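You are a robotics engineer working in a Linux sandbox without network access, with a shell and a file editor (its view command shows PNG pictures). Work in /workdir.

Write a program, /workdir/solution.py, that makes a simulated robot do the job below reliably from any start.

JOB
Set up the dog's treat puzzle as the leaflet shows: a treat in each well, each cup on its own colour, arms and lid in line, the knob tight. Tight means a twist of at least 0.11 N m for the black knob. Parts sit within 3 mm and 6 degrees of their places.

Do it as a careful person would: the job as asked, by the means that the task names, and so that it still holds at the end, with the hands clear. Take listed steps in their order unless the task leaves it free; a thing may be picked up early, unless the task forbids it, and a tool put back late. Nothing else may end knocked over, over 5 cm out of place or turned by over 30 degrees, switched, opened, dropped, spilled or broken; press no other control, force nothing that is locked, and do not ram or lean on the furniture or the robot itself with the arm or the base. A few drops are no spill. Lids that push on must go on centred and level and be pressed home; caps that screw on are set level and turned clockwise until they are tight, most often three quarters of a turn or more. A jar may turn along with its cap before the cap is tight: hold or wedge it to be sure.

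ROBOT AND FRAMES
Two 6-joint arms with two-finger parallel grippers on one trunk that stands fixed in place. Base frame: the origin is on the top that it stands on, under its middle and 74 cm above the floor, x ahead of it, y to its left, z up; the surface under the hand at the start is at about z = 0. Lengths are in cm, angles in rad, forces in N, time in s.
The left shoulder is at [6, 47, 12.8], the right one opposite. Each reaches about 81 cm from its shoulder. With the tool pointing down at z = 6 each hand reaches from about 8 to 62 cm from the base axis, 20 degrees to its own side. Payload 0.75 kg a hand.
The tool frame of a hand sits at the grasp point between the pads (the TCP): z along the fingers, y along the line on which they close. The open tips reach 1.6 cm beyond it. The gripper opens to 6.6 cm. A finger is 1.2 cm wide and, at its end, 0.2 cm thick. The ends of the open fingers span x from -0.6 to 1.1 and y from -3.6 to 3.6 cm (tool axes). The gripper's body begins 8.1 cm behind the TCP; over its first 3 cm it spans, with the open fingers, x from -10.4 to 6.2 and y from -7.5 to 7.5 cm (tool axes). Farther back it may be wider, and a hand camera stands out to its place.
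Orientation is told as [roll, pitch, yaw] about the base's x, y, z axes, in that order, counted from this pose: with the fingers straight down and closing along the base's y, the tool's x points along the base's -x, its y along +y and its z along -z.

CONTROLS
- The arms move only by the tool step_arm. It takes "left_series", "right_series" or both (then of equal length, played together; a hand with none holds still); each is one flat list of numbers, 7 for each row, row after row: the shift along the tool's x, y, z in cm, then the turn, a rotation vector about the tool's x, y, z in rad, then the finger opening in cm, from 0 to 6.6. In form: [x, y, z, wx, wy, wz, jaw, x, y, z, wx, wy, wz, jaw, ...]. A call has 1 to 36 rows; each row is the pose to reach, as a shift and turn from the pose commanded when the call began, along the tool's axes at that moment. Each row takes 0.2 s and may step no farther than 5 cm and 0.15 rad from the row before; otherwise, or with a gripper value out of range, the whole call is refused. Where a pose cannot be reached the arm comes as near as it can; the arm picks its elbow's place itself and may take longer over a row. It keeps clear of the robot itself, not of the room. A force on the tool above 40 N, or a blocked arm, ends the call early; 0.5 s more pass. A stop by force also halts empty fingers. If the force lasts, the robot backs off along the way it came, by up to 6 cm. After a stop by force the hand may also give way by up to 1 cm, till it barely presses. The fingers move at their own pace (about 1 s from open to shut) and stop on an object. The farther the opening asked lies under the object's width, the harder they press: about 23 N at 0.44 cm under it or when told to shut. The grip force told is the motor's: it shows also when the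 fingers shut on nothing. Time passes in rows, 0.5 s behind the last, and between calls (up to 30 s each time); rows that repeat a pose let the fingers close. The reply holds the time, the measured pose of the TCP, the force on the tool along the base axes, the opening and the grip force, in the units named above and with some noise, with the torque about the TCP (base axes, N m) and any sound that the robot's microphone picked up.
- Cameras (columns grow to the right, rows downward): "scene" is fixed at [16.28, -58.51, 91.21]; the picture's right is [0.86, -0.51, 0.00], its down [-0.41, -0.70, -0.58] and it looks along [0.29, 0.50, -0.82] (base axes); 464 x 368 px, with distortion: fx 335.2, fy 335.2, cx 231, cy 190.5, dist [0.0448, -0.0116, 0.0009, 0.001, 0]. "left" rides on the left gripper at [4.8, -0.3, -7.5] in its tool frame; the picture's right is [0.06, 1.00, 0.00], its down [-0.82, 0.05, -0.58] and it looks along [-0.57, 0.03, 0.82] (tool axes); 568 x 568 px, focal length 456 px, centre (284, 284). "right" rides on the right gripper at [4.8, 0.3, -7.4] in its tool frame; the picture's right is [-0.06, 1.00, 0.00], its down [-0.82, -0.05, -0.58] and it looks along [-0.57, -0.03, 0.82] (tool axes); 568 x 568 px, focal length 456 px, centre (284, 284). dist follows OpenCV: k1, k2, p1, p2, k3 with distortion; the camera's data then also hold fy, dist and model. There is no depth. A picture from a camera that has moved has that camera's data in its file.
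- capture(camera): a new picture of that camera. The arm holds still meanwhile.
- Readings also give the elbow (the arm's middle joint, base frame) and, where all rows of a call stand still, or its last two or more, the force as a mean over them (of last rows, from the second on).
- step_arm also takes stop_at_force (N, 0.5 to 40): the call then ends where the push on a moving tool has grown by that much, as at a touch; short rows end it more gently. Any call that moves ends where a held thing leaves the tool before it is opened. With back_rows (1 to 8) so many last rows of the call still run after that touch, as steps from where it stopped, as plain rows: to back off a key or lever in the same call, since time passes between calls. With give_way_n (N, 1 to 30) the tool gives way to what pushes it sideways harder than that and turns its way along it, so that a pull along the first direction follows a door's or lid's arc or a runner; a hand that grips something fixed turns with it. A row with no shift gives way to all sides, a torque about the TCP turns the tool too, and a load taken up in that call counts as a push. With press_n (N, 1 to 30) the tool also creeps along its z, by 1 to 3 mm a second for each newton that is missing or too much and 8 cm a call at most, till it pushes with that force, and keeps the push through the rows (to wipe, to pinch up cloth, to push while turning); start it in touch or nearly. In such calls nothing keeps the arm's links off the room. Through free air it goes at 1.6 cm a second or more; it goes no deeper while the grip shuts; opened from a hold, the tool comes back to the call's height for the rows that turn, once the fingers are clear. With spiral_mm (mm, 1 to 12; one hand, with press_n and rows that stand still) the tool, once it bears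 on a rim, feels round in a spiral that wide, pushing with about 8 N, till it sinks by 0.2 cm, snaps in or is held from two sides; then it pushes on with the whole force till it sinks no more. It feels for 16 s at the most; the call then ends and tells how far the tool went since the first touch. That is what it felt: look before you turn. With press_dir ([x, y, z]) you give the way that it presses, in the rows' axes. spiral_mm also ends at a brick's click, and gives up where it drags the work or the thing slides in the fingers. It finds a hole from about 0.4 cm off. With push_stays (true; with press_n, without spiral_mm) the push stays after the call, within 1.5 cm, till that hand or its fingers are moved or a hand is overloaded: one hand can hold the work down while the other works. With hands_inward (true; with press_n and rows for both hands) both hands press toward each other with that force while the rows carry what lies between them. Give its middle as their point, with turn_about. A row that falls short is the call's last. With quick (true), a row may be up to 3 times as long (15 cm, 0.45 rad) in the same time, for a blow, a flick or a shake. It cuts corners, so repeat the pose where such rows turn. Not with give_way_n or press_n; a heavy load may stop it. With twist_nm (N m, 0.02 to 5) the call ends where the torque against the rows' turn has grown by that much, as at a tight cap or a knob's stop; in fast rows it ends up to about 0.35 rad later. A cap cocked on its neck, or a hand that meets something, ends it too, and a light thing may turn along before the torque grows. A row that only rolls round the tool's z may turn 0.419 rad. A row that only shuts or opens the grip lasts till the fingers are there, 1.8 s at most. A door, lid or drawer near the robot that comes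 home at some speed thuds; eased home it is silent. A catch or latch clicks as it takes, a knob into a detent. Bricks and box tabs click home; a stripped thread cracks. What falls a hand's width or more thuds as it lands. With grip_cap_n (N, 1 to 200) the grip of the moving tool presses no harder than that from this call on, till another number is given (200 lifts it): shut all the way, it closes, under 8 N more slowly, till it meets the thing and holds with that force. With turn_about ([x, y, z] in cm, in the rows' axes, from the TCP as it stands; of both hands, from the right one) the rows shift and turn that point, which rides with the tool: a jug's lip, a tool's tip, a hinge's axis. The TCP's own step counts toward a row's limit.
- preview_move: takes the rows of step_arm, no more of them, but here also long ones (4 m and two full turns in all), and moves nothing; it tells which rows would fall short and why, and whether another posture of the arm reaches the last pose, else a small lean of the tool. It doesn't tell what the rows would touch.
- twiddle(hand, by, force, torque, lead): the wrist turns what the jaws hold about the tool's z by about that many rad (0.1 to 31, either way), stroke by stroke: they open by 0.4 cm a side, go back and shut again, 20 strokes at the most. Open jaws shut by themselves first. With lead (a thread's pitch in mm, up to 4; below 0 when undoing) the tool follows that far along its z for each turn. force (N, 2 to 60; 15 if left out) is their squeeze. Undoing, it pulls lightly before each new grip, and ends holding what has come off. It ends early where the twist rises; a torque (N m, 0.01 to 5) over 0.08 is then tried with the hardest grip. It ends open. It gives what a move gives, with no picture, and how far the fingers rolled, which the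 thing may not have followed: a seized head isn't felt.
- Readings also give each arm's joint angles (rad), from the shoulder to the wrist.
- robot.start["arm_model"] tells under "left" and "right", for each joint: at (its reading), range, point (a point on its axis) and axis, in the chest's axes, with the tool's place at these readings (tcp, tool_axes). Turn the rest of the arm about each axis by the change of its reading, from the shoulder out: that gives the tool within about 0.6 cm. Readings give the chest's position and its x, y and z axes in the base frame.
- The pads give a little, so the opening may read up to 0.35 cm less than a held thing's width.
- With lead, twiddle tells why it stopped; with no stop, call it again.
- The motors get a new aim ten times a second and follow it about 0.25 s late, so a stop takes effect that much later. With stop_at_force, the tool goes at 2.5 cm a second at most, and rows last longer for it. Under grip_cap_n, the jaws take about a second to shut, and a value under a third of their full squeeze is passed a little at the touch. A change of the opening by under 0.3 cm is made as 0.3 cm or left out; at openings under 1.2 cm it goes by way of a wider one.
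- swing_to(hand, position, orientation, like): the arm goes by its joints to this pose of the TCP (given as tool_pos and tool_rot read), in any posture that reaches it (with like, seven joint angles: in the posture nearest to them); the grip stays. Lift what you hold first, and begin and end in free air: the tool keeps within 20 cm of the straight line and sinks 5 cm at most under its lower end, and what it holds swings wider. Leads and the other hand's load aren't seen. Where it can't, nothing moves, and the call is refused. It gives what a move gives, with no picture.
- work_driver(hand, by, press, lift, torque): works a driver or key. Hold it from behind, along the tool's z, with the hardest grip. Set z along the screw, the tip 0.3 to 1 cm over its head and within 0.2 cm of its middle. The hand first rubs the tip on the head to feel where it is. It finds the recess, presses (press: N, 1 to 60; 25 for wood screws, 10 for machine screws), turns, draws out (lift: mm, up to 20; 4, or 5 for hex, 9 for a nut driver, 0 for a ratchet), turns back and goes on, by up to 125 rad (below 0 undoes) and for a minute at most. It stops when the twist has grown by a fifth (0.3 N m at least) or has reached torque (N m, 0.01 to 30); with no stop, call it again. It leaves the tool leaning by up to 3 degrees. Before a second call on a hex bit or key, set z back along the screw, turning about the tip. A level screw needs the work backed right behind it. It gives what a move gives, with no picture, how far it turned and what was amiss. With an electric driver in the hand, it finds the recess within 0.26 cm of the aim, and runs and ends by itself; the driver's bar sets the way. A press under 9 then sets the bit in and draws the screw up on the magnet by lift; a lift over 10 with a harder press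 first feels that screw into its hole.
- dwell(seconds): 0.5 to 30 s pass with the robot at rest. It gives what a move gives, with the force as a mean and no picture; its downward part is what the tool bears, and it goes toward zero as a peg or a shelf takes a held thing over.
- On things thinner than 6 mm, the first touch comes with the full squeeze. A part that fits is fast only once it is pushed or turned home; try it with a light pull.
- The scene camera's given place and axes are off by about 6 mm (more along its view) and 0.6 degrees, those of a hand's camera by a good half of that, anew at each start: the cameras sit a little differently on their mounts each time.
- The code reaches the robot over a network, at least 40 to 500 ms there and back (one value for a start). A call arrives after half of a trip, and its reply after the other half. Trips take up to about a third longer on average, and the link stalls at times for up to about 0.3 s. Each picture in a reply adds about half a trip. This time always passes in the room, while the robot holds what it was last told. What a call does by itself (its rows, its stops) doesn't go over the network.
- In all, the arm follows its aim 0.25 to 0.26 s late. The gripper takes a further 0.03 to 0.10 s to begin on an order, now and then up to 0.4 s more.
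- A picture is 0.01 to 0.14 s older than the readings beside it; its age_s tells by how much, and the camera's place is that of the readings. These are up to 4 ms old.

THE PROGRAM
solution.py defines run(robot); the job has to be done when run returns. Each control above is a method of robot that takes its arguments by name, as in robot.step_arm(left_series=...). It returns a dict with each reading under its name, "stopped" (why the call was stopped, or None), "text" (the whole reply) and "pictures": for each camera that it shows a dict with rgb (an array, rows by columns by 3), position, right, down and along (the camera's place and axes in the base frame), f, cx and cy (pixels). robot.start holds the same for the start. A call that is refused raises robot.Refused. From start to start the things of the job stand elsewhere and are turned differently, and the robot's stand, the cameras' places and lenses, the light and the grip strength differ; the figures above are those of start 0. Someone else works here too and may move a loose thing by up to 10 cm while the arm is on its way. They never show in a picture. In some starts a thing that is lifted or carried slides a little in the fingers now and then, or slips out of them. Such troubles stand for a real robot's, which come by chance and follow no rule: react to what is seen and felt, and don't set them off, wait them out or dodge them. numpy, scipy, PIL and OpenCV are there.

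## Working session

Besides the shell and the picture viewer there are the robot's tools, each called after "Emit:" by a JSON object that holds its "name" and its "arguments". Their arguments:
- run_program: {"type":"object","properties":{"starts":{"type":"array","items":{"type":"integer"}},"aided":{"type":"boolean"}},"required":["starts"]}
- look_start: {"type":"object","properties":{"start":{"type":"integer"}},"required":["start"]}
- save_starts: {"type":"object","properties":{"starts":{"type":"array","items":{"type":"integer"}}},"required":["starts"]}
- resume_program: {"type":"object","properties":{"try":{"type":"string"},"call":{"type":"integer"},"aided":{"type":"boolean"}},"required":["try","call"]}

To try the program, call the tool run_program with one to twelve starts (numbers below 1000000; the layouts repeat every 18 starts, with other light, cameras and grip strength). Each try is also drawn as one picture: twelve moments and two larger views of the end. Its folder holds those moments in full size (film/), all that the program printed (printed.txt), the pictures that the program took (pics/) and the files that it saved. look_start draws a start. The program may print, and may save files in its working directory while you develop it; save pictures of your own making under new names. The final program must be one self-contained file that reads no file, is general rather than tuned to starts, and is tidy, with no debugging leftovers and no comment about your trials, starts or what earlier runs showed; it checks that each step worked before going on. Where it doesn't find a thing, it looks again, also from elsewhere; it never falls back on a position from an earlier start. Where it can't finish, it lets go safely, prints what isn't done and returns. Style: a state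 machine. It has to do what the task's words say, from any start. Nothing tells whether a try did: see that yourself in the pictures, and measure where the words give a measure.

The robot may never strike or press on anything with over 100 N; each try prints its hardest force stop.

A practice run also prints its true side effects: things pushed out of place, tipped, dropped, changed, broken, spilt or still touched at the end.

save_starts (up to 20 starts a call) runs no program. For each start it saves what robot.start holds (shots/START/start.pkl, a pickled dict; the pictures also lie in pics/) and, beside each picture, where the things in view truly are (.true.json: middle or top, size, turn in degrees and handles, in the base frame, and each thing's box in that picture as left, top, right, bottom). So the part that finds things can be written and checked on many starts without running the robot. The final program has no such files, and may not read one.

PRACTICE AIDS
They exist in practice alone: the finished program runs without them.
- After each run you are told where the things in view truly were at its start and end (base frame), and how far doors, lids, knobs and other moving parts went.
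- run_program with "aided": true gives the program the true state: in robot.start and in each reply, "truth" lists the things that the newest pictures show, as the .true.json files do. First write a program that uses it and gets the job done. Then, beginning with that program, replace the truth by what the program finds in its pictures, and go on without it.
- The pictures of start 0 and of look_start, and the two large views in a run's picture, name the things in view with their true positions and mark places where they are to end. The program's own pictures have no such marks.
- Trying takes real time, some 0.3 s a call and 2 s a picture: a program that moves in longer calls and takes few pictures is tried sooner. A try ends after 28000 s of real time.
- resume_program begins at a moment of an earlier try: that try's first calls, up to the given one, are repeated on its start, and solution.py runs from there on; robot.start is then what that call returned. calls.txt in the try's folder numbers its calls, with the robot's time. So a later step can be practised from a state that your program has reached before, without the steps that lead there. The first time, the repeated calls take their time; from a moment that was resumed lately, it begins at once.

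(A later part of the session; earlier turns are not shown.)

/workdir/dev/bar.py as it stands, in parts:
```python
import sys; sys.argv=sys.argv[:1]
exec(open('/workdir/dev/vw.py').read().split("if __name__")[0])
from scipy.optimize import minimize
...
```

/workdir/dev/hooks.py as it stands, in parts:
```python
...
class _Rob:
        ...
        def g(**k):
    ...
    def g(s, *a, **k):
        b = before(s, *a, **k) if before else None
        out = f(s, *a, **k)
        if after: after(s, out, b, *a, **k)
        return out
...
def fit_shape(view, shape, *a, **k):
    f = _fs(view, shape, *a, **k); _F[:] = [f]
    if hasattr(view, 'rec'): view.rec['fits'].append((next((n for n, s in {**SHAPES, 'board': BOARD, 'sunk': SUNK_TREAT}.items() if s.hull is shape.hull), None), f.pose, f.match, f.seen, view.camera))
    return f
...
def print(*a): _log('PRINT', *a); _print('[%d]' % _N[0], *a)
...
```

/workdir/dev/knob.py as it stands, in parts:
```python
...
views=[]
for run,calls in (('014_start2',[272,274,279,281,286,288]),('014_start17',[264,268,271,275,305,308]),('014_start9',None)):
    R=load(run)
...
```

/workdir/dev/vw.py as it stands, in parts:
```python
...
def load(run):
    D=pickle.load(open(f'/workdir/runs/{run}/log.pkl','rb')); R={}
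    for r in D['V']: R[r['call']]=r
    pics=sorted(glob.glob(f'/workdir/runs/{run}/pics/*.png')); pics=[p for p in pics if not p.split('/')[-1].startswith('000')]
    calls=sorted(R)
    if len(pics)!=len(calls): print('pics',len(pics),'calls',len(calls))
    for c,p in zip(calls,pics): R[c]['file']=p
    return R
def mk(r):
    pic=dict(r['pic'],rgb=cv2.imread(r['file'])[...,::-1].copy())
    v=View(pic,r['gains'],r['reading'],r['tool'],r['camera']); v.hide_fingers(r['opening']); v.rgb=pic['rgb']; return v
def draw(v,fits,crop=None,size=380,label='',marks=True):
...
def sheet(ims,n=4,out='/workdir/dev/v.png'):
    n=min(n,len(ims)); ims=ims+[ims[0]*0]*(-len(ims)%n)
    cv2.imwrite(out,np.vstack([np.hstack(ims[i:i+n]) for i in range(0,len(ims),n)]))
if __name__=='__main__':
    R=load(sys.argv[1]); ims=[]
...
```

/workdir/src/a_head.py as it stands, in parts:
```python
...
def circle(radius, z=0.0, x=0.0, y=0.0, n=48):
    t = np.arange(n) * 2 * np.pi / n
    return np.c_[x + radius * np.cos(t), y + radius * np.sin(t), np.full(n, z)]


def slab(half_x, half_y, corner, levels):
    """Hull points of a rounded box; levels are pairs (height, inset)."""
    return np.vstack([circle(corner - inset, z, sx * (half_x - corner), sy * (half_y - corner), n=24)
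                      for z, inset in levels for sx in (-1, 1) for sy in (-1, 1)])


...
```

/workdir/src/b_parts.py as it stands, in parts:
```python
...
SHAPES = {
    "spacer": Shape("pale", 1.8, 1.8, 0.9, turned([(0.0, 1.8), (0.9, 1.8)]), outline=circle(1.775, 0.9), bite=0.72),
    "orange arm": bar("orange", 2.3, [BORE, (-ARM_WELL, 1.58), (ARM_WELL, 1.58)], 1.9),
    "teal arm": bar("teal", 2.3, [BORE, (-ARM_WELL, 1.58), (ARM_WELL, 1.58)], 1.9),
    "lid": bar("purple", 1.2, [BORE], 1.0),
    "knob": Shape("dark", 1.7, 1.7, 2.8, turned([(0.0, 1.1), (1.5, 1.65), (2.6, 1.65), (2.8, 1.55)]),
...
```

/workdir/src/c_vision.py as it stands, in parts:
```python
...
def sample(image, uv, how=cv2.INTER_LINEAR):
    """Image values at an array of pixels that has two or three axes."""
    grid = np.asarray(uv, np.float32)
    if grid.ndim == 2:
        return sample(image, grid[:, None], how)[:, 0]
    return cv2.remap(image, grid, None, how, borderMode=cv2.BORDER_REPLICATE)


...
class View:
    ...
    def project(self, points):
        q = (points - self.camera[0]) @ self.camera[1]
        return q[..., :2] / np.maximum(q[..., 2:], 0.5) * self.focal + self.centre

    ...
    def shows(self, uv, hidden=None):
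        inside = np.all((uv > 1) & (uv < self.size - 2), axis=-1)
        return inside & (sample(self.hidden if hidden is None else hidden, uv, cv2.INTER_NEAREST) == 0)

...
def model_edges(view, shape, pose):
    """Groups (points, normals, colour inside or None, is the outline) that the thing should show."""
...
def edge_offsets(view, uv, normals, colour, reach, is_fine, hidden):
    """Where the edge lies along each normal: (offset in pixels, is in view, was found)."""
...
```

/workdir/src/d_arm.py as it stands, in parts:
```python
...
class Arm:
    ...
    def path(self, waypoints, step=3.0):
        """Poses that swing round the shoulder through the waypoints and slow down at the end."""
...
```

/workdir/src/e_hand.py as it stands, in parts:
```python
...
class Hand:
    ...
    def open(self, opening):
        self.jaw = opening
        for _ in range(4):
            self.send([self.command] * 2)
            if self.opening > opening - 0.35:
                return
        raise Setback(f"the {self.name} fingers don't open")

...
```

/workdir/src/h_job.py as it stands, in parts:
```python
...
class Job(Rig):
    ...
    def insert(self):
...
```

```bash
cd /workdir && echo START0; grep -v "inspect" runs/017_start0/log.txt | awk '$1<=160' | cut -c1-190 | sed -n 1,135p | grep -v -E "NEXT_STEP|PLAN|settle"
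```

```text
START0
   0 SURVEY  
  13   camera left True [0.94 1.   1.07] [ 0.26  0.09 -0.61]
  13   board left FAIL None  strain -1 [0. 0.] 0.0
  13   board left FAIL None  strain -1 [0. 0.] 0.0
  13   board left FAIL None  strain -1 [0. 0.] 0.0
  13   board left OK seen 0.62 match 1.00 tw [ 1.67  4.14 -0.4 ] [-3.9  2.5 -1.8] slack 0.052 strain 4 [42.03 -1.42] -86.0
  13   board left OK seen 0.44 match 1.00 tw [-0.21  0.33  0.04] [-0.3 -0.2  0. ] slack 0.065 strain 4 [41.19 -1.97] -87.6
  24   camera right True [0.93 0.99 1.07] [-0.47  0.08  0.49]
  24   board right FAIL seen 0.00 match 0.00 tw [0. 0. 0.] [0. 0. 0.] slack 1000.000 strain 4 [41.19 -1.97] -87.6
  24   board right FAIL seen 0.00 match 0.00 tw [0. 0. 0.] [0. 0. 0.] slack 1000.000 strain 4 [41.19 -1.97] -87.6
  24   board right OK seen 0.24 match 1.00 tw [-2.16  0.5   0.13] [ 2.2  0.6 -1.9] slack 0.233 strain 2 [40.22 -2.65] -88.9
  24   board right OK seen 0.81 match 1.00 tw [-0.58 -0.5  -0.23] [ 1.  -0.3  0.1] slack 0.034 strain 14 [39.94 -3.26] -89.1
  24   board right OK seen 0.61 match 1.00 tw [-0.05  0.25 -0.05] [ 0.  -0.1  0.1] slack 0.051 strain 3 [39.77 -3.34] -89.4
  24 CALIBRATE  
  26   board right OK seen 0.55 match 1.00 tw [ 0.46 -0.28  0.  ] [-0.   0.2  0.3] slack 0.011 strain 6 [39.74 -3.38] -89.4
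  28   board right OK seen 0.67 match 1.00 tw [0.03 0.   0.07] [ 0.4 -0.3  0.1] slack 0.008 strain 5 [39.72 -3.38] -89.3
  30   board right OK seen 0.72 match 0.96 tw [0.02 0.08 0.03] [-0.   0.1 -0.1] slack 0.008 strain 1 [39.74 -3.31] -89.4
  32   board right OK seen 0.61 match 1.00 tw [-0.03 -0.1   0.05] [ 0.1  0.1 -0.1] slack 0.011 strain 3 [39.72 -3.35] -89.4
  34   board right OK seen 0.68 match 1.00 tw [0.02 0.03 0.03] [-0.  0.  0.] slack 0.010 strain 0 [39.73 -3.34] -89.4
  38   board left OK seen 0.69 match 1.00 tw [-0.07  0.12  0.03] [ 0.2  0.2 -0.2] slack 0.008 strain 3 [39.71 -3.26] -89.5
  40   board left OK seen 0.78 match 1.00 tw [ 0.11 -0.04  0.04] [-0.  -0.1  0.1] slack 0.008 strain 2 [39.74 -3.27] -89.4
  42   board left OK seen 0.64 match 1.00 tw [-0.01  0.   -0.04] [-0.   0.1 -0. ] slack 0.009 strain 1 [39.73 -3.26] -89.4
  44   board left OK seen 0.63 match 1.00 tw [-0.01  0.1  -0.13] [ 0.3  0.3 -0. ] slack 0.013 strain 14 [39.73 -3.25] -89.4
  46   board left OK seen 0.91 match 1.00 tw [-0.01 -0.08  0.04] [ 0.1 -0.   0.1] slack 0.012 strain 1 [39.74 -3.28] -89.4
  46 TAKE_STOCK  
  46   stock [('blue cup', [20.1, -31.5, -0.0]), ('spacer', [24.8, 37.4, 0.0]), ('green cup', [30.7, -29.0, -0.1]), ('treat', [43.5, -44.4, 0.4]), ('red cup', [18.4, -11.0, -0.1]), ('treat',
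  46 LOCATE spacer on the post 
  46 APPROACH  left yaw -0.47 tilt 0.24 along 0.0 cost 0.00 spot None
  49 GRASP  
  50     nudge z 2.23 miss [ 0.06 -0.06  0.19] ang 1.0 
  52     nudge z 1.45 miss [-0.01  0.04 -0.01] ang 1.1 
  53     nudge z 0.23 miss [-0.09  0.03 -0.14] ang 1.0 
  54   jaw (15.0,) 3.43 calls 1 tips 0.11
  56   load seen 0.68 match 0.83 d [-0.03 -0.01  0.11] [-0.  0. -0.] at [ 0.45 -0.01  1.97] open 3.43
  56 CARRY  
  59   load seen 0.68 match 1.00 d [-0.01 -0.01  0.03] [-0.  0.  0.] at [ 0.44 -0.02  2.  ] open 3.43
  59   board left OK seen 0.23 match 1.00 tw [ 0.   -0.03 -0.01] [-0.  -0.  -0.3] slack 0.026 strain 2 [39.72 -3.29] -89.5
  59 LOWER  left yaw -0.98 tilt 0.24 along 0.0 cost 0.06 spot None
  60     nudge z 11.60 miss [ 0.13 -0.1   0.49] ang 0.7 
  61   load seen 0.68 match 0.98 d [ 0. -0. -0.] [-0.  0. -0.] at [ 0.44 -0.02  2.  ] open 3.43
  61   board left OK seen 0.21 match 1.00 tw [-0.1   0.    0.04] [ 0.1  0.  -0.1] slack 0.022 strain 2 [39.68 -3.28] -89.6
  62     nudge z 10.75 miss [ 0.03 -0.04  0.14] ang 0.6 
  62 INSERT  
  63     nudge z 9.50 miss [ 0.04 -0.06  0.13] ang 0.6 T
  64     nudge z 8.10 miss [0.01 0.04 0.06] ang 0.6 T
  65     nudge z 6.60 miss [ 0.12 -0.    0.42] ang 0.6 T
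  66     nudge z 5.10 miss [ 0.06  0.04 -0.34] ang 0.7 T
  67     nudge z 3.60 miss [ 0.08  0.1  -0.42] ang 0.8 T
  68     nudge z 2.20 miss [ 0.07  0.07 -0.5 ] ang 1.0 T
  69     nudge z 1.95 miss [ 0.12 -0.01 -0.21] ang 1.1 T
  69 RELEASE  
  70   jaw (4.9,) 4.93 calls 1 tips 2.48
  71 CHECK  
  72   board left OK seen 0.37 match 1.00 tw [-0.01  0.02 -0.02] [-0.  -0.1 -0. ] slack 0.018 strain 0 [39.67 -3.27] -89.6
  72 LOCATE orange arm on the post 
  72 APPROACH  left yaw 4.65 tilt 0.12 along -4.5 cost 0.31 spot None
  75 GRASP  
  76     nudge z 3.84 miss [ 0.02 -0.01  0.27] ang 0.7 
  78     nudge z 3.16 miss [0.14 0.06 0.01] ang 0.5 
  79     nudge z 1.36 miss [-0.02  0.01  0.04] ang 0.4 
  80     nudge z 0.76 miss [-0.06  0.05  0.05] ang 0.1 
  81   jaw (20.0,) 4.73 calls 1 tips 0.52
  83   load seen 0.93 match 0.70 d [-0.03  0.    0.1 ] [-0.   0.2 -0.1] at [-4.11  0.    2.5 ] open 4.73
  83 CARRY  
  86   load seen 0.93 match 0.73 d [-0.02 -0.01  0.03] [ 0.  -0.  -0.1] at [-4.13 -0.01  2.52] open 4.73
  86   board left OK seen 0.11 match 1.00 tw [-0.08  0.    0.  ] [ 0.1 -0.1  0.1] slack 0.062 strain 1 [39.64 -3.26] -89.6
  86 LOWER  left yaw -1.56 tilt 0.12 along -4.5 cost 0.15 spot None
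  87     nudge z 11.60 miss [ 0.11 -0.11 -1.25] ang 1.0 
  88   load seen 0.93 match 0.69 d [0. 0. 0.] [ 0.  0. -0.] at [-4.13 -0.01  2.52] open 4.73
  88   board left OK seen 0.13 match 1.00 tw [-0.09  0.01 -0.05] [ 0.1 -0.1  0.1] slack 0.039 strain 2 [39.59 -3.24] -89.5
  89     nudge z 10.75 miss [ 0.02 -0.1   0.62] ang 0.7 
  90     nudge z 10.75 miss [-0.17  0.01 -0.4 ] ang 0.6 
  91     nudge z 10.75 miss [0.03 0.13 0.22] ang 0.1 
  92     nudge z 10.75 miss [ 0.16 -0.09  0.7 ] ang 0.7 
  93     nudge z 10.75 miss [ 0.01 -0.07  0.12] ang 0.4 
  93 INSERT  
  94     nudge z 9.50 miss [ 0.   -0.01  0.39] ang 0.2 T
  95     nudge z 8.10 miss [-0.03 -0.05 -0.73] ang 0.8 T
  96     nudge z 7.85 miss [-0.02 -0.12 -0.66] ang 0.5 T
  97     nudge z 6.60 miss [ 0.03 -0.2  -0.61] ang 0.1 T
  98     nudge z 6.35 miss [ 0.03 -0.18 -0.86] ang 0.3 T
  99     nudge z 6.10 miss [ 0.03 -0.18 -1.12] ang 0.6 T
 100 PRINT the orange arm doesn't go down
 100 RECOVER  
 100 CARRY  
 103   load seen 0.93 match 0.51 d [0. 0. 0.] [0. 0. 0.] at [-4.13 -0.01  2.52] open 4.73
 103   board left OK seen 0.11 match 1.00 tw [ 0.   -0.03 -0.05] [ 0.1 -0.1 -0. ] slack 0.050 strain 1 [39.61 -3.23] -89.5
 103 LOWER  left yaw -1.56 tilt 0.12 along -4.5 cost 0.15 spot None
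 104     nudge z 11.60 miss [0.06 0.03 0.49] ang 0.4 
 105   load seen 0.93 match 0.39 d [0. 0. 0.] [0. 0. 0.] at [-4.13 -0.01  2.52] open 4.73
 105   board left OK seen 0.14 match 0.98 tw [-0.05  0.01  0.02] [ 0.1  0.1 -0. ] slack 0.031 strain 1 [39.57 -3.21] -89.5
 106     nudge z 10.75 miss [0.07 0.1  0.23] ang 0.3 
 107     nudge z 10.75 miss [ 0.43 -0.21  0.27] ang 1.0 
 108     nudge z 10.75 miss [-0.06  0.06  0.17] ang 0.8 
 109     nudge z 10.75 miss [-0.09  0.13  0.06] ang 0.8 
 110     nudge z 10.75 miss [-0.06  0.05 -0.05] ang 0.7 
 111     nudge z 10.75 miss [-0.04  0.05 -0.09] ang 0.7 
 111 INSERT  
 112     nudge z 9.50 miss [-0.01 -0.01 -0.21] ang 0.6 T
 113     nudge z 8.10 miss [-0.04  0.03 -0.24] ang 0.6 T
 114     nudge z 6.60 miss [-0.02  0.1  -0.87] ang 0.6 T
 115     nudge z 6.35 miss [ 0.01  0.06 -0.81] ang 0.7 T
 116     nudge z 6.10 miss [-0.01  0.08 -1.06] ang 1.1 T
 117 PRINT the orange arm doesn't go down
 117 RECOVER  
 117 CARRY  
 120   load seen 0.93 match 0.11 d [0. 0. 0.] [0. 0. 0.] at [-4.13 -0.01  2.52] open 4.75
 120   board left OK seen 0.11 match 0.94 tw [ 0.01 -0.02 -0.07] [ 0.  -0.1  0. ] slack 0.061 strain 1 [39.59 -3.21] -89.5
 120 LOWER  left yaw -1.56 tilt 0.12 along -4.5 cost 0.15 spot None
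 121     nudge z 11.60 miss [0.02 0.08 0.4 ] ang 0.4 
 122   load seen 0.93 match 0.13 d [0. 0. 0.] [0. 0. 0.] at [-4.13 -0.01  2.52] open 4.75
 122   board left OK seen 0.15 match 0.84 tw [-0.05 -0.04 -0.02] [ 0.1 -0.1 -0. ] slack 0.032 strain 1 [39.56 -3.21] -89.5
 123     nudge z 10.75 miss [-0.    0.05  0.06] ang 0.4 
 123 INSERT  
 124     nudge z 9.50 miss [0.   0.04 0.02] ang 0.4 T
 125     nudge z 8.10 miss [-0.09  0.1  -0.27] ang 0.5 T
 126     nudge z 6.60 miss [ 0.02  0.1  -0.56] ang 0.9 T
 127     nudge z 6.35 miss [ 0.02  0.11 -0.81] ang 1.1 T
 128     nudge z 6.10 miss [ 0.02  0.11 -1.05] ang 1.1 T
 129 PRINT the orange arm doesn't go down
 129 RECOVER  
 129 CARRY  
 132   load seen 0.93 match 0.12 d [0. 0. 0.] [0. 0. 0.] at [-4.13 -0.01  2.52] open 4.75
```

```bash
cd /workdir && python3 - <<'E'
import sys,re; sys.argv=['x']; sys.path.insert(0,'/workdir/dev')
from vw import *
R=load('017_start0')
sheet([draw(mk(R[c]),R[c]['fits'],label='%d'%c) for c in (77,83,88,103,120,156,161,166)])
E
grep -v "inspect" runs/017_start0/log.txt | awk '$1>=150' | cut -c1-190 | grep -v -E "NEXT_STEP|PLAN|settle|nudge" | head -24
```

```text
 151 PRINT the orange arm doesn't go down
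 151 RECOVER  
 151 CARRY  
 154   load seen 0.94 match 0.12 d [0. 0. 0.] [0. 0. 0.] at [-4.13 -0.01  2.52] open 4.75
 154   board left OK seen 0.11 match 0.84 tw [ 0.04 -0.09 -0.02] [ 0.1 -0.1  0. ] slack 0.078 strain 1 [39.59 -3.23] -89.5
 154 LOWER  left yaw -1.56 tilt 0.12 along -4.5 cost 0.15 spot None
 156   load seen 0.94 match 0.12 d [0. 0. 0.] [0. 0. 0.] at [-4.13 -0.01  2.52] open 4.75
 156   board left FAIL seen 0.14 match 0.73 tw [-0.04 -0.02 -0.02] [ 0.1 -0.   0. ] slack 0.045 strain 1 [39.59 -3.23] -89.5
 156 PRINT the board isn't where it was
 156 RECOVER  
 156 CARRY  
 159   load seen 0.94 match 0.12 d [0. 0. 0.] [0. 0. 0.] at [-4.13 -0.01  2.52] open 4.75
 159   board left OK seen 0.11 match 0.81 tw [-0.01 -0.04 -0.02] [ 0.1  0.  -0. ] slack 0.078 strain 0 [39.58 -3.22] -89.5
 159 LOWER  left yaw -1.56 tilt 0.12 along -4.5 cost 0.15 spot None
 161   load seen 0.94 match 0.12 d [0. 0. 0.] [0. 0. 0.] at [-4.13 -0.01  2.52] open 4.75
 161   board left FAIL seen 0.14 match 0.72 tw [-0.02 -0.01 -0.01] [ 0.  -0.   0.1] slack 0.048 strain 0 [39.58 -3.22] -89.5
 161 PRINT the board isn't where it was
 161 RECOVER  
 161 CARRY  
 164   load seen 0.94 match 0.12 d [0. 0. 0.] [0. 0. 0.] at [-4.13 -0.01  2.52] open 4.75
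 164   board left OK seen 0.11 match 0.82 tw [-0.01 -0.05  0.01] [-0.  -0.1  0. ] slack 0.074 strain 0 [39.6  -3.24] -89.5
 164 LOWER  left yaw -1.56 tilt 0.12 along -4.5 cost 0.15 spot None
 166   load seen 0.93 match 0.10 d [0. 0. 0.] [0. 0. 0.] at [-4.13 -0.01  2.52] open 4.75
 166   board left FAIL seen 0.14 match 0.76 tw [-0.04  0.03  0.06] [ 0.  0. -0.] slack 0.052 strain 0 [39.6  -3.24] -89.5
```

View /workdir/dev/v.png

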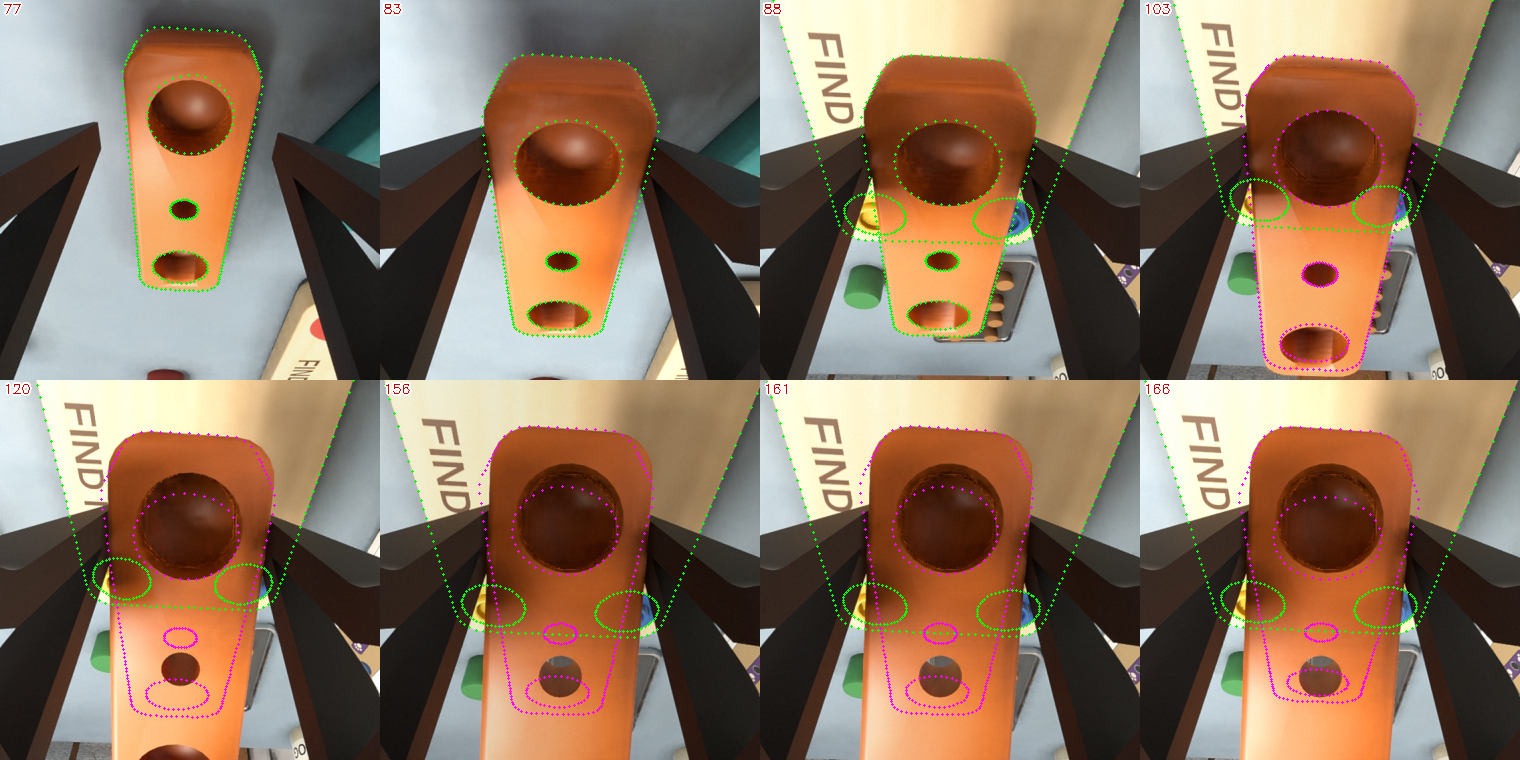

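```bash
cd /workdir && echo S9; awk '$1>=121 && $1<=133' runs/017_start9/log.txt | cut -c1-150 | grep -E "board|inspect|PRINT"; echo S6; awk '$1>=736 && $1<=748' runs/017_start6/log.txt | cut -c1-150 | grep -E "board|inspect blue|PRINT"; grep -E "inspect (red|yellow|green) cup" runs/017_start6/log.txt;  echo S14; awk '$1<=37' runs/017_start14/log.txt | cut -c1-150 | grep -E "board|PRINT|camera"; python3 - <<'E'
import sys,re; sys.argv=['x']; sys.path.insert(0,'/workdir/dev')
from vw import *
ims=[]
R=load('017_start9'); cs=[c for c in R if 120<c<=131]; print(cs)
ims+=[draw(mk(R[c]),sorted(R[c]['fits'],key=lambda f:-f[2])[:2],label='%d'%c) for c in cs[:2]]
R=load('017_start6'); cs=[c for c in R if 736<c<=747]; print(cs)
ims+=[draw(mk(R[c]),R[c]['fits'][-1:],label='%d'%c) for c in cs[:2]]
R=load('017_start14'); cs=[c for c in R if 23<=c<=37]; print(cs)
ims+=[draw(mk(R[c]),R[c]['fits'][:1],label='%d'%c) for c in cs[:4]]
sheet(ims)
E
```

```text
S9
 124   board right OK seen 0.41 match 1.00 tw [ 0.05 -0.02 -0.01] [0.1 0.  0. ] slack 0.011 strain 0 [ 29.66 -10.5 ] -0.8
 124   inspect orange arm seen 0.56 match 0.36 off [-0.04 -0.06 -0.02] yaw -0.1 +-0.1
 124   inspect orange arm seen 0.56 match 0.36 off [-0.04 -0.06 -0.02] yaw -0.1 +-0.1
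 126   board right OK seen 0.60 match 1.00 tw [ 0.04  0.03 -0.03] [-0.1 -0.  -0. ] slack 0.010 strain 1 [ 29.69 -10.5 ] -0.8
 126   inspect orange arm seen 0.84 match 0.48 off [-0.03 -0.09 -0.05] yaw -0.1 +-0.1
 126   inspect orange arm seen 0.84 match 0.48 off [-0.03 -0.09 -0.05] yaw -0.1 +-0.1
 128   board right OK seen 0.33 match 1.00 tw [-0.1  -0.01  0.01] [ 0.1 -0.1  0.1] slack 0.012 strain 2 [ 29.64 -10.5 ] -0.7
 128   inspect orange arm seen 0.75 match 0.49 off [-0.06 -0.06 -0.03] yaw -0.1 +-0.1
 128   inspect orange arm seen 0.75 match 0.49 off [-0.06 -0.06 -0.03] yaw -0.1 +-0.1
 131   board right OK seen 0.57 match 1.00 tw [ 0.08 -0.08  0.04] [ 0.1  0.2 -0.1] slack 0.012 strain 1 [ 29.65 -10.52] -0.7
 131   inspect orange arm seen 0.85 match 0.41 off [-0.03 -0.06 -0.03] yaw -0.2 +-0.1
 131   inspect orange arm seen 0.85 match 0.41 off [-0.03 -0.06 -0.03] yaw -0.2 +-0.1
 131 PRINT the orange arm doesn't sit on the post
S6
 739   board right OK seen 0.37 match 1.00 tw [0.01 0.   0.01] [ 0.   0.1 -0.1] slack 0.008 strain 0 [37.3   3.64] 80.3
 743   board left OK seen 0.35 match 1.00 tw [ 0.03  0.01 -0.01] [ 0.   0.1 -0.3] slack 0.012 strain 2 [37.31  3.64] 80.1
 743   inspect blue cup seen 0.00 match 0.00 off [-0.05  0.01  0.  ] yaw 0.0 +-57.3
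 745   board left OK seen 0.41 match 1.00 tw [-0.08 -0.04 -0.04] [-0.  -0.1  0. ] slack 0.015 strain 1 [37.27  3.62] 80.2
 745   inspect blue cup seen 0.12 match 1.00 off [-0.13  0.08 -0.01] yaw -0.0 +-13.7
 747   board left OK seen 0.30 match 1.00 tw [-0.04  0.05 -0.02] [ 0.1 -0.2 -0.1] slack 0.013 strain 2 [37.28  3.64] 80.1
 747   inspect blue cup seen 0.05 match 1.00 off [-0.05 -0.03 -0.  ] yaw -0.0 +-15.6
 747 PRINT the blue cup doesn't sit on its colour
 610   inspect red cup seen 0.30 match 1.00 off [ 0.   -0.06 -0.15] yaw -2.8 +-5.7
 667   inspect yellow cup seen 0.30 match 1.00 off [-0.05 -0.06 -0.13] yaw 89.6 +-6.3
 739   inspect green cup seen 0.30 match 1.00 off [-0.09 -0.03 -0.13] yaw -20.3 +-5.6
 743   inspect green cup seen 0.00 match 0.00 off [-0.09 -0.03  0.  ] yaw 0.0 +-57.3
 743   inspect yellow cup seen 0.23 match 1.00 off [-0.04 -0.04 -0.09] yaw -0.0 +-11.9
 743   inspect red cup seen 0.43 match 1.00 off [-0.   -0.02 -0.07] yaw 0.0 +-9.6
 745   inspect green cup seen 0.17 match 1.00 off [ 0.02 -0.03 -0.02] yaw -0.0 +-13.1
S14
  13   camera left True [0.91 0.99 1.1 ] [ 0.33 -0.11 -0.18]
  13   board left FAIL None  strain -1 [0. 0.] 0.0
  13   board left FAIL None  strain -1 [0. 0.] 0.0
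  13   board left OK seen 0.46 match 1.00 tw [-0.14 -1.85  0.1 ] [ 2.8 -0.6  0. ] slack 0.030 strain 2 [29.13  8.86] 168.0
  13   board left OK seen 0.83 match 0.89 tw [-0.6   0.44 -0.03] [-0.1  0.2  0.1] slack 0.029 strain 3 [27.55  9.09] 164.7
  13   board left OK seen 0.58 match 1.00 tw [ 0.1   0.01 -0.1 ] [-0.1  0.1 -0. ] slack 0.025 strain 1 [27.68  9.1 ] 164.9
  24   camera right True [0.91 0.99 1.1 ] [ 0.16 -0.29 -0.25]
  24   board right FAIL seen 0.00 match 0.00 tw [0. 0. 0.] [0. 0. 0.] slack 1000.000 strain 1 [27.68  9.1 ] 164.9
  24   board right FAIL seen 0.00 match 0.00 tw [0. 0. 0.] [0. 0. 0.] slack 1000.000 strain 1 [27.68  9.1 ] 164.9
  24   board right FAIL seen 0.00 match 0.00 tw [0. 0. 0.] [0. 0. 0.] slack 1000.000 strain 1 [27.68  9.1 ] 164.9
  24   board right OK seen 0.51 match 0.99 tw [ 0.79  0.38 -0.22] [-0.5  0.1 -0.4] slack 0.093 strain 1 [28.04  9.41] 165.4
  24   board right OK seen 0.86 match 1.00 tw [-0.01 -0.09  0.17] [-0.3 -0.1 -0.1] slack 0.046 strain 2 [28.12  9.48] 165.6
  26   board right OK seen 0.67 match 1.00 tw [ 0.31 -0.13  0.04] [ 0.  -0.1  0.2] slack 0.010 strain 2 [28.08  9.46] 165.6
  29   board right FAIL seen 0.00 match 0.00 tw [0. 0. 0.] [0. 0. 0.] slack 1000.000 strain 2 [28.08  9.46] 165.6
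  31   board right FAIL seen 0.00 match 0.00 tw [0. 0. 0.] [0. 0. 0.] slack 1000.000 strain 2 [28.08  9.46] 165.6
  33   board right FAIL seen 0.00 match 0.00 tw [0. 0. 0.] [0. 0. 0.] slack 1000.000 strain 2 [28.08  9.46] 165.6
  35   board right OK seen 0.26 match 1.00 tw [-0.15  0.19 -0.1 ] [ 0.1  0.1 -0.5] slack 0.185 strain 2 [28.09  9.46] 165.5
  37   board right OK seen 0.52 match 1.00 tw [-0.1  -0.09 -0.1 ] [ 0.1 -0.1 -0. ] slack 0.047 strain 1 [28.07  9.42] 165.5
  37 PRINT the right hand has seen too little of the board
[124, 126, 128, 131]
[739, 743, 745, 747]
[24, 26, 29, 31, 33, 35, 37]
```

View /workdir/dev/v.png

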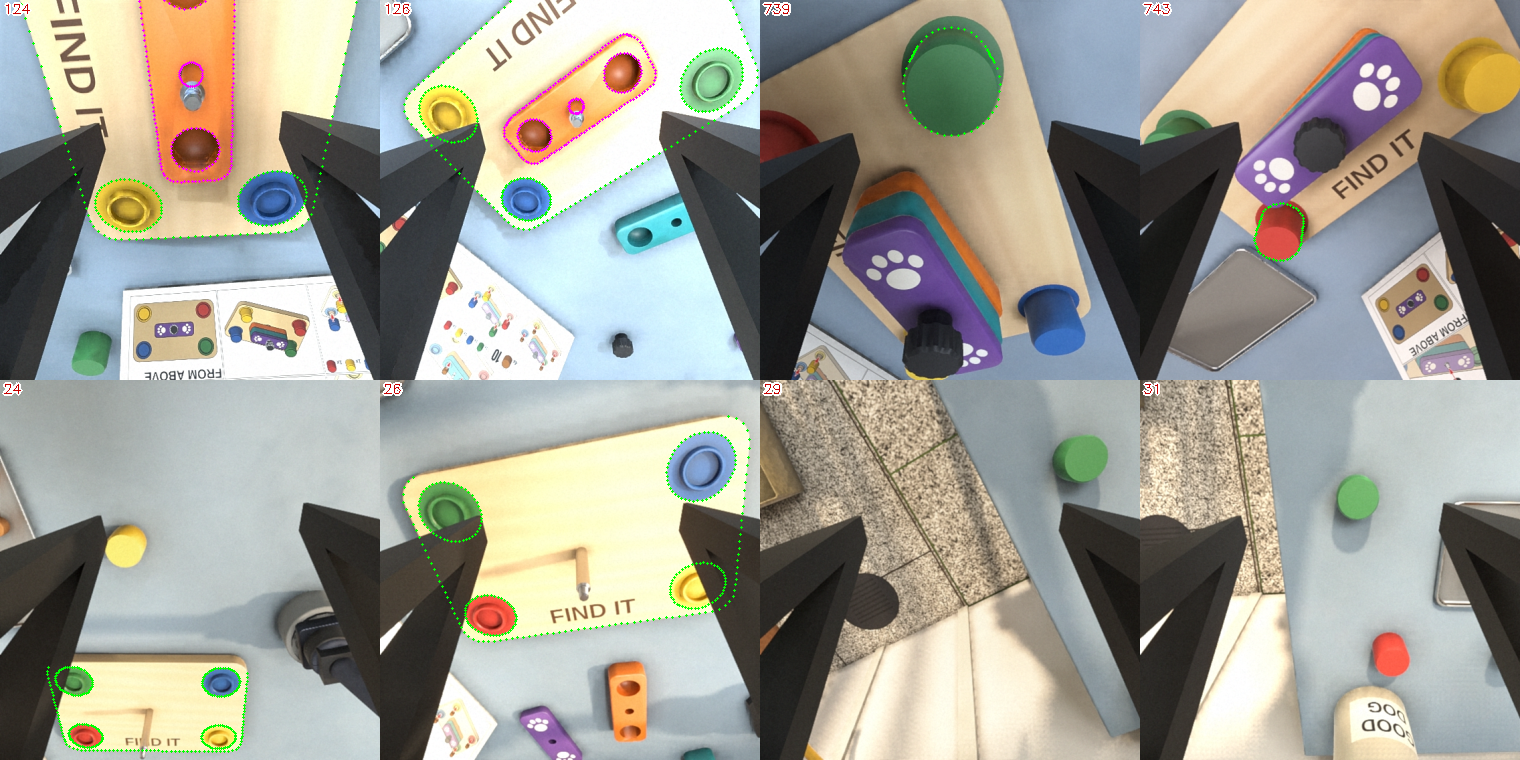

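```bash
cd /workdir && cat >> dev/vw.py <<'E'
def diag(v,shape,pose,crop=None,size=500,label='',hidden=None):
    x0,y0,w=crop or (0,0,568); k=size/w
    im=cv2.resize(np.ascontiguousarray(v.rgb[y0:y0+w,x0:x0+w,::-1]),(size,size),interpolation=cv2.INTER_CUBIC if k>1 else cv2.INTER_AREA)
    for pts,n,col,_ in model_edges(v,shape,pose):
        uv=v.project(pts); off,seen,ok=edge_offsets(v,uv,n,col,3,True,hidden)
        for u,o,s,f in zip((uv+.5-[x0,y0])*k,off,seen,ok):
            if s: cv2.circle(im,(int(u[0]),int(u[1])),2,(255,0,255) if not f else (0,255,0) if abs(o)<1.3 else (0,255,255) if o>0 else (255,128,0),-1)
    cv2.putText(im,label,(3,13),0,.45,(0,0,200),1); return im
E
python3 - <<'E'
import sys,re; sys.argv=['x','x']
exec(open('/workdir/dev/vw.py').read().replace("if __name__=='__main__':","if 0:"))
ims=[]
for run,c,crop in (('017_start9',124,(120,0,320)),('017_start9',126,(170,30,260)),('017_start0',83,(80,60,460))):
    R=load(run); r=R[c]; f=max([f for f in r['fits'] if f[0]=='orange arm'],key=lambda f:f[2]); v=mk(r); v.camera=f[4]
    ims.append(diag(v,SHAPES['orange arm'],f[1],crop))
    if c==124: print(v.image[150,205:240:2].round().astype(int).tolist())
sheet(ims)
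E
```

```text
[[251, 220, 175], [246, 215, 169], [248, 216, 169], [246, 215, 172], [250, 220, 175], [247, 217, 172], [242, 213, 167], [234, 205, 161], [224, 196, 153], [215, 191, 150], [214, 186, 146], [216, 161, 113], [248, 148, 73], [252, 177, 90], [252, 162, 76], [252, 159, 76], [252, 157, 72], [252, 156, 73]]
```

View /workdir/dev/v.png

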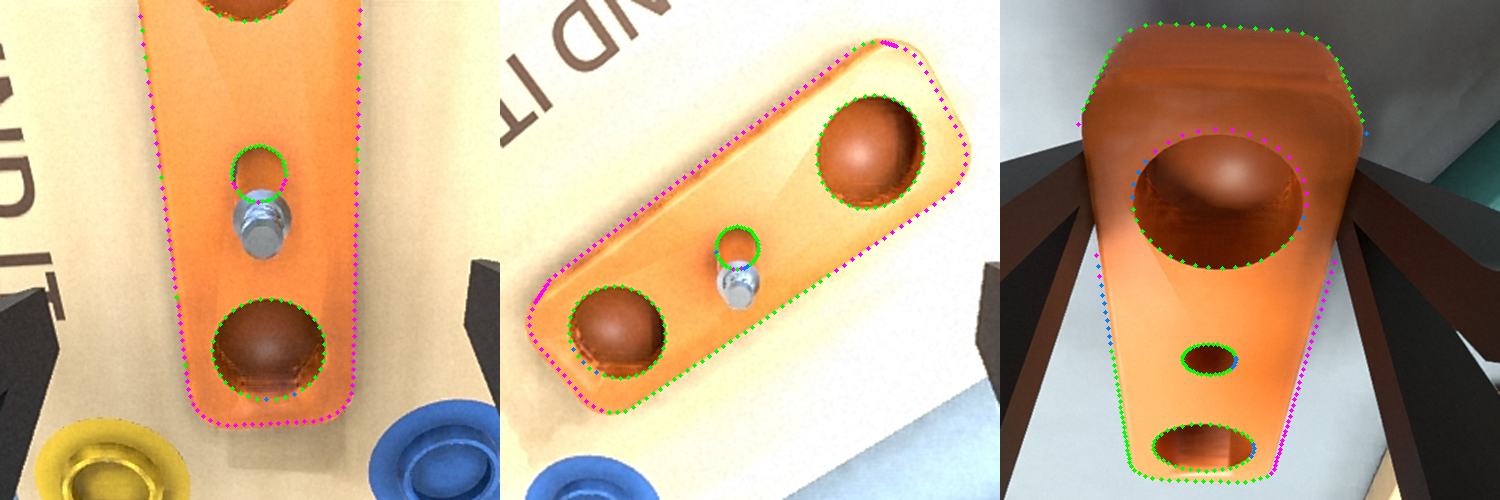

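```bash
cd /workdir && cat > dev/hs.py <<'E'
import sys; runs=sys.argv[1:]; sys.argv=['x']; sys.path.insert(0,'/workdir/dev')
from vw import *
for run in runs:
    R=load(run); I=[];O=[]
    for c,r in R.items():
        fs=[f for f in r['fits'] if f[0]=='orange arm' and f[2]>.35 and f[3]>.4]
        if not fs: continue
        f=max(fs,key=lambda f:f[2]); v=mk(r); v.camera=f[4]
        if any(g[0] in('teal arm','lid') and g[2]>.6 and g[1][0][2]>4 for g in r['fits']): continue
        hsv=cv2.cvtColor(cv2.GaussianBlur(v.image,(0,0),.8),cv2.COLOR_RGB2HSV)
        pts,n,_,_=model_edges(v,SHAPES['orange arm'],f[1])[0]; uv=v.project(pts)
        for L,d in ((I,-6),(O,5)):
            u=uv+d*n; ok=v.shows(u); L.append(sample(hsv,u)[ok])
    for nm,L in (('in ',I),('out',O)):
        L=np.vstack(L); L=L[(L[:,0]<60)&(L[:,2]>28)]; s=''
        for a,b in ((0,15),(15,22),(22,27),(27,32),(32,37),(37,42),(42,50)):
            m=L[(L[:,0]>=a)&(L[:,0]<b),1]
            s+=' %4d:%s'%(len(m),'%.2f/%.2f'%tuple(np.percentile(m,[3,50] if nm=='in ' else [50,97])) if len(m)>8 else '    -    ')
        print(run[-7:],nm,s)
E
python3 dev/hs.py 014_start2 014_start9 014_start17 017_start0 017_start6 017_start9
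cat > dev/chamf.py <<'E'
import sys; sys.argv=['x']; sys.path.insert(0,'/workdir/dev')
from vw import *
data={}
for run in ('014_start2','014_start17','017_start6','014_start9'):
    R=load(run)
    for c,r in R.items():
        for name in ('orange arm','teal arm','lid'):
            fs=[f for f in r['fits'] if f[0]==name and f[2]>.6 and f[3]>.6 and norm(f[1][0]-f[4][0])<17 and f[1][0][2]<4]
            if fs and r['tool'][0][2]<10: v=mk(r); f=fs[-1]; v.camera=f[4]; data.setdefault(name,[]).append((v,f[1]))
for name,L in data.items():
    sh=SHAPES[name]; H=sh.height
    for hw,ch,cr in ((2.38,0,1.2),(2.4,.1,1.2),(2.4,.15,1.2),(2.4,.2,1.2),(2.4,.3,1.2),(2.4,.15,1.0),(2.4,.15,1.4)):
        s=replace(sh,hull=slab(7.2,hw,cr,[(0,ch),(ch,0),(H-ch,0),(H,ch)]))
        F=[fit_shape(v,s,p,[.3,.3,.3,.01,.01,.03],9) for v,p in L]
        print(name,len(L),hw,ch,cr,'match %.3f min %.2f'%(np.mean([f.match for f in F]),min(f.match for f in F)),'dz %.2f'%np.mean([f.twist[2] for f in F]))
E
python3 dev/chamf.py
```

```text
_start2 in      0:    -       83:0.58/0.68  472:0.46/0.69  299:0.35/0.51   14:0.36/0.38    0:    -        0:    -    
_start2 out     2:    -        5:    -       23:0.54/0.66   48:0.42/0.49   85:0.33/0.40   40:0.28/0.37   42:0.21/0.53
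_start9 in      0:    -      337:0.51/0.65  482:0.58/0.71  488:0.44/0.63  291:0.34/0.54   99:0.32/0.55   81:0.29/0.44
_start9 out     3:    -        3:    -        6:    -        9:0.49/0.54  231:0.33/0.50  109:0.31/0.49   72:0.27/0.83
start17 in      0:    -       68:0.51/0.71  696:0.49/0.73  562:0.34/0.60   67:0.28/0.33    0:    -        0:    -    
start17 out    20:0.63/0.85    2:    -       80:0.56/0.68   87:0.41/0.46  131:0.34/0.40   47:0.24/0.30   39:0.23/0.26
_start0 in      5:    -      230:0.52/0.66  390:0.52/0.66  370:0.35/0.52  189:0.31/0.42   32:0.24/0.29   15:0.16/0.19
_start0 out     2:    -       10:0.08/0.29   44:0.46/0.62   64:0.50/0.62   53:0.34/0.46   19:0.32/0.64   14:0.25/0.87
_start6 in      0:    -      215:0.47/0.70  917:0.44/0.72   86:0.39/0.57    1:    -        0:    -        0:    -    
_start6 out     7:    -        7:    -       80:0.57/0.72  133:0.39/0.47  241:0.32/0.39   61:0.29/0.36   48:0.25/0.75
_start9 in      0:    -      297:0.51/0.65  531:0.58/0.71  514:0.47/0.64  319:0.35/0.56  168:0.31/0.53   80:0.29/0.48
_start9 out     2:    -        3:    -       10:0.54/0.58   24:0.37/0.59  329:0.32/0.36  102:0.30/0.34   60:0.26/0.75
orange arm 15 2.38 0 1.2 match 0.945 min 0.85 dz -0.02
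orange arm 15 2.4 0.1 1.2 match 0.857 min 0.80 dz -0.00
orange arm 15 2.4 0.15 1.2 match 0.856 min 0.81 dz 0.02
orange arm 15 2.4 0.2 1.2 match 0.852 min 0.81 dz 0.03
orange arm 15 2.4 0.3 1.2 match 0.793 min 0.74 dz 0.06
orange arm 15 2.4 0.15 1.0 match 0.870 min 0.81 dz 0.02
orange arm 15 2.4 0.15 1.4 match 0.848 min 0.80 dz 0.02
teal arm 10 2.38 0 1.2 match 0.971 min 0.86 dz -0.03
teal arm 10 2.4 0.1 1.2 match 0.896 min 0.84 dz -0.02
teal arm 10 2.4 0.15 1.2 match 0.863 min 0.83 dz 0.01
teal arm 10 2.4 0.2 1.2 match 0.856 min 0.82 dz 0.03
teal arm 10 2.4 0.3 1.2 match 0.763 min 0.66 dz 0.06
teal arm 10 2.4 0.15 1.0 match 0.888 min 0.86 dz 0.01
teal arm 10 2.4 0.15 1.4 match 0.854 min 0.83 dz 0.01
lid 15 2.38 0 1.2 match 0.972 min 0.72 dz -0.04
lid 15 2.4 0.1 1.2 match 0.980 min 0.81 dz -0.01
lid 15 2.4 0.15 1.2 match 0.984 min 0.86 dz 0.03
lid 15 2.4 0.2 1.2 match 0.983 min 0.84 dz 0.08
lid 15 2.4 0.3 1.2 match 0.940 min 0.82 dz 0.17
lid 15 2.4 0.15 1.0 match 0.933 min 0.79 dz 0.01
lid 15 2.4 0.15 1.4 match 0.940 min 0.78 dz 0.05
```

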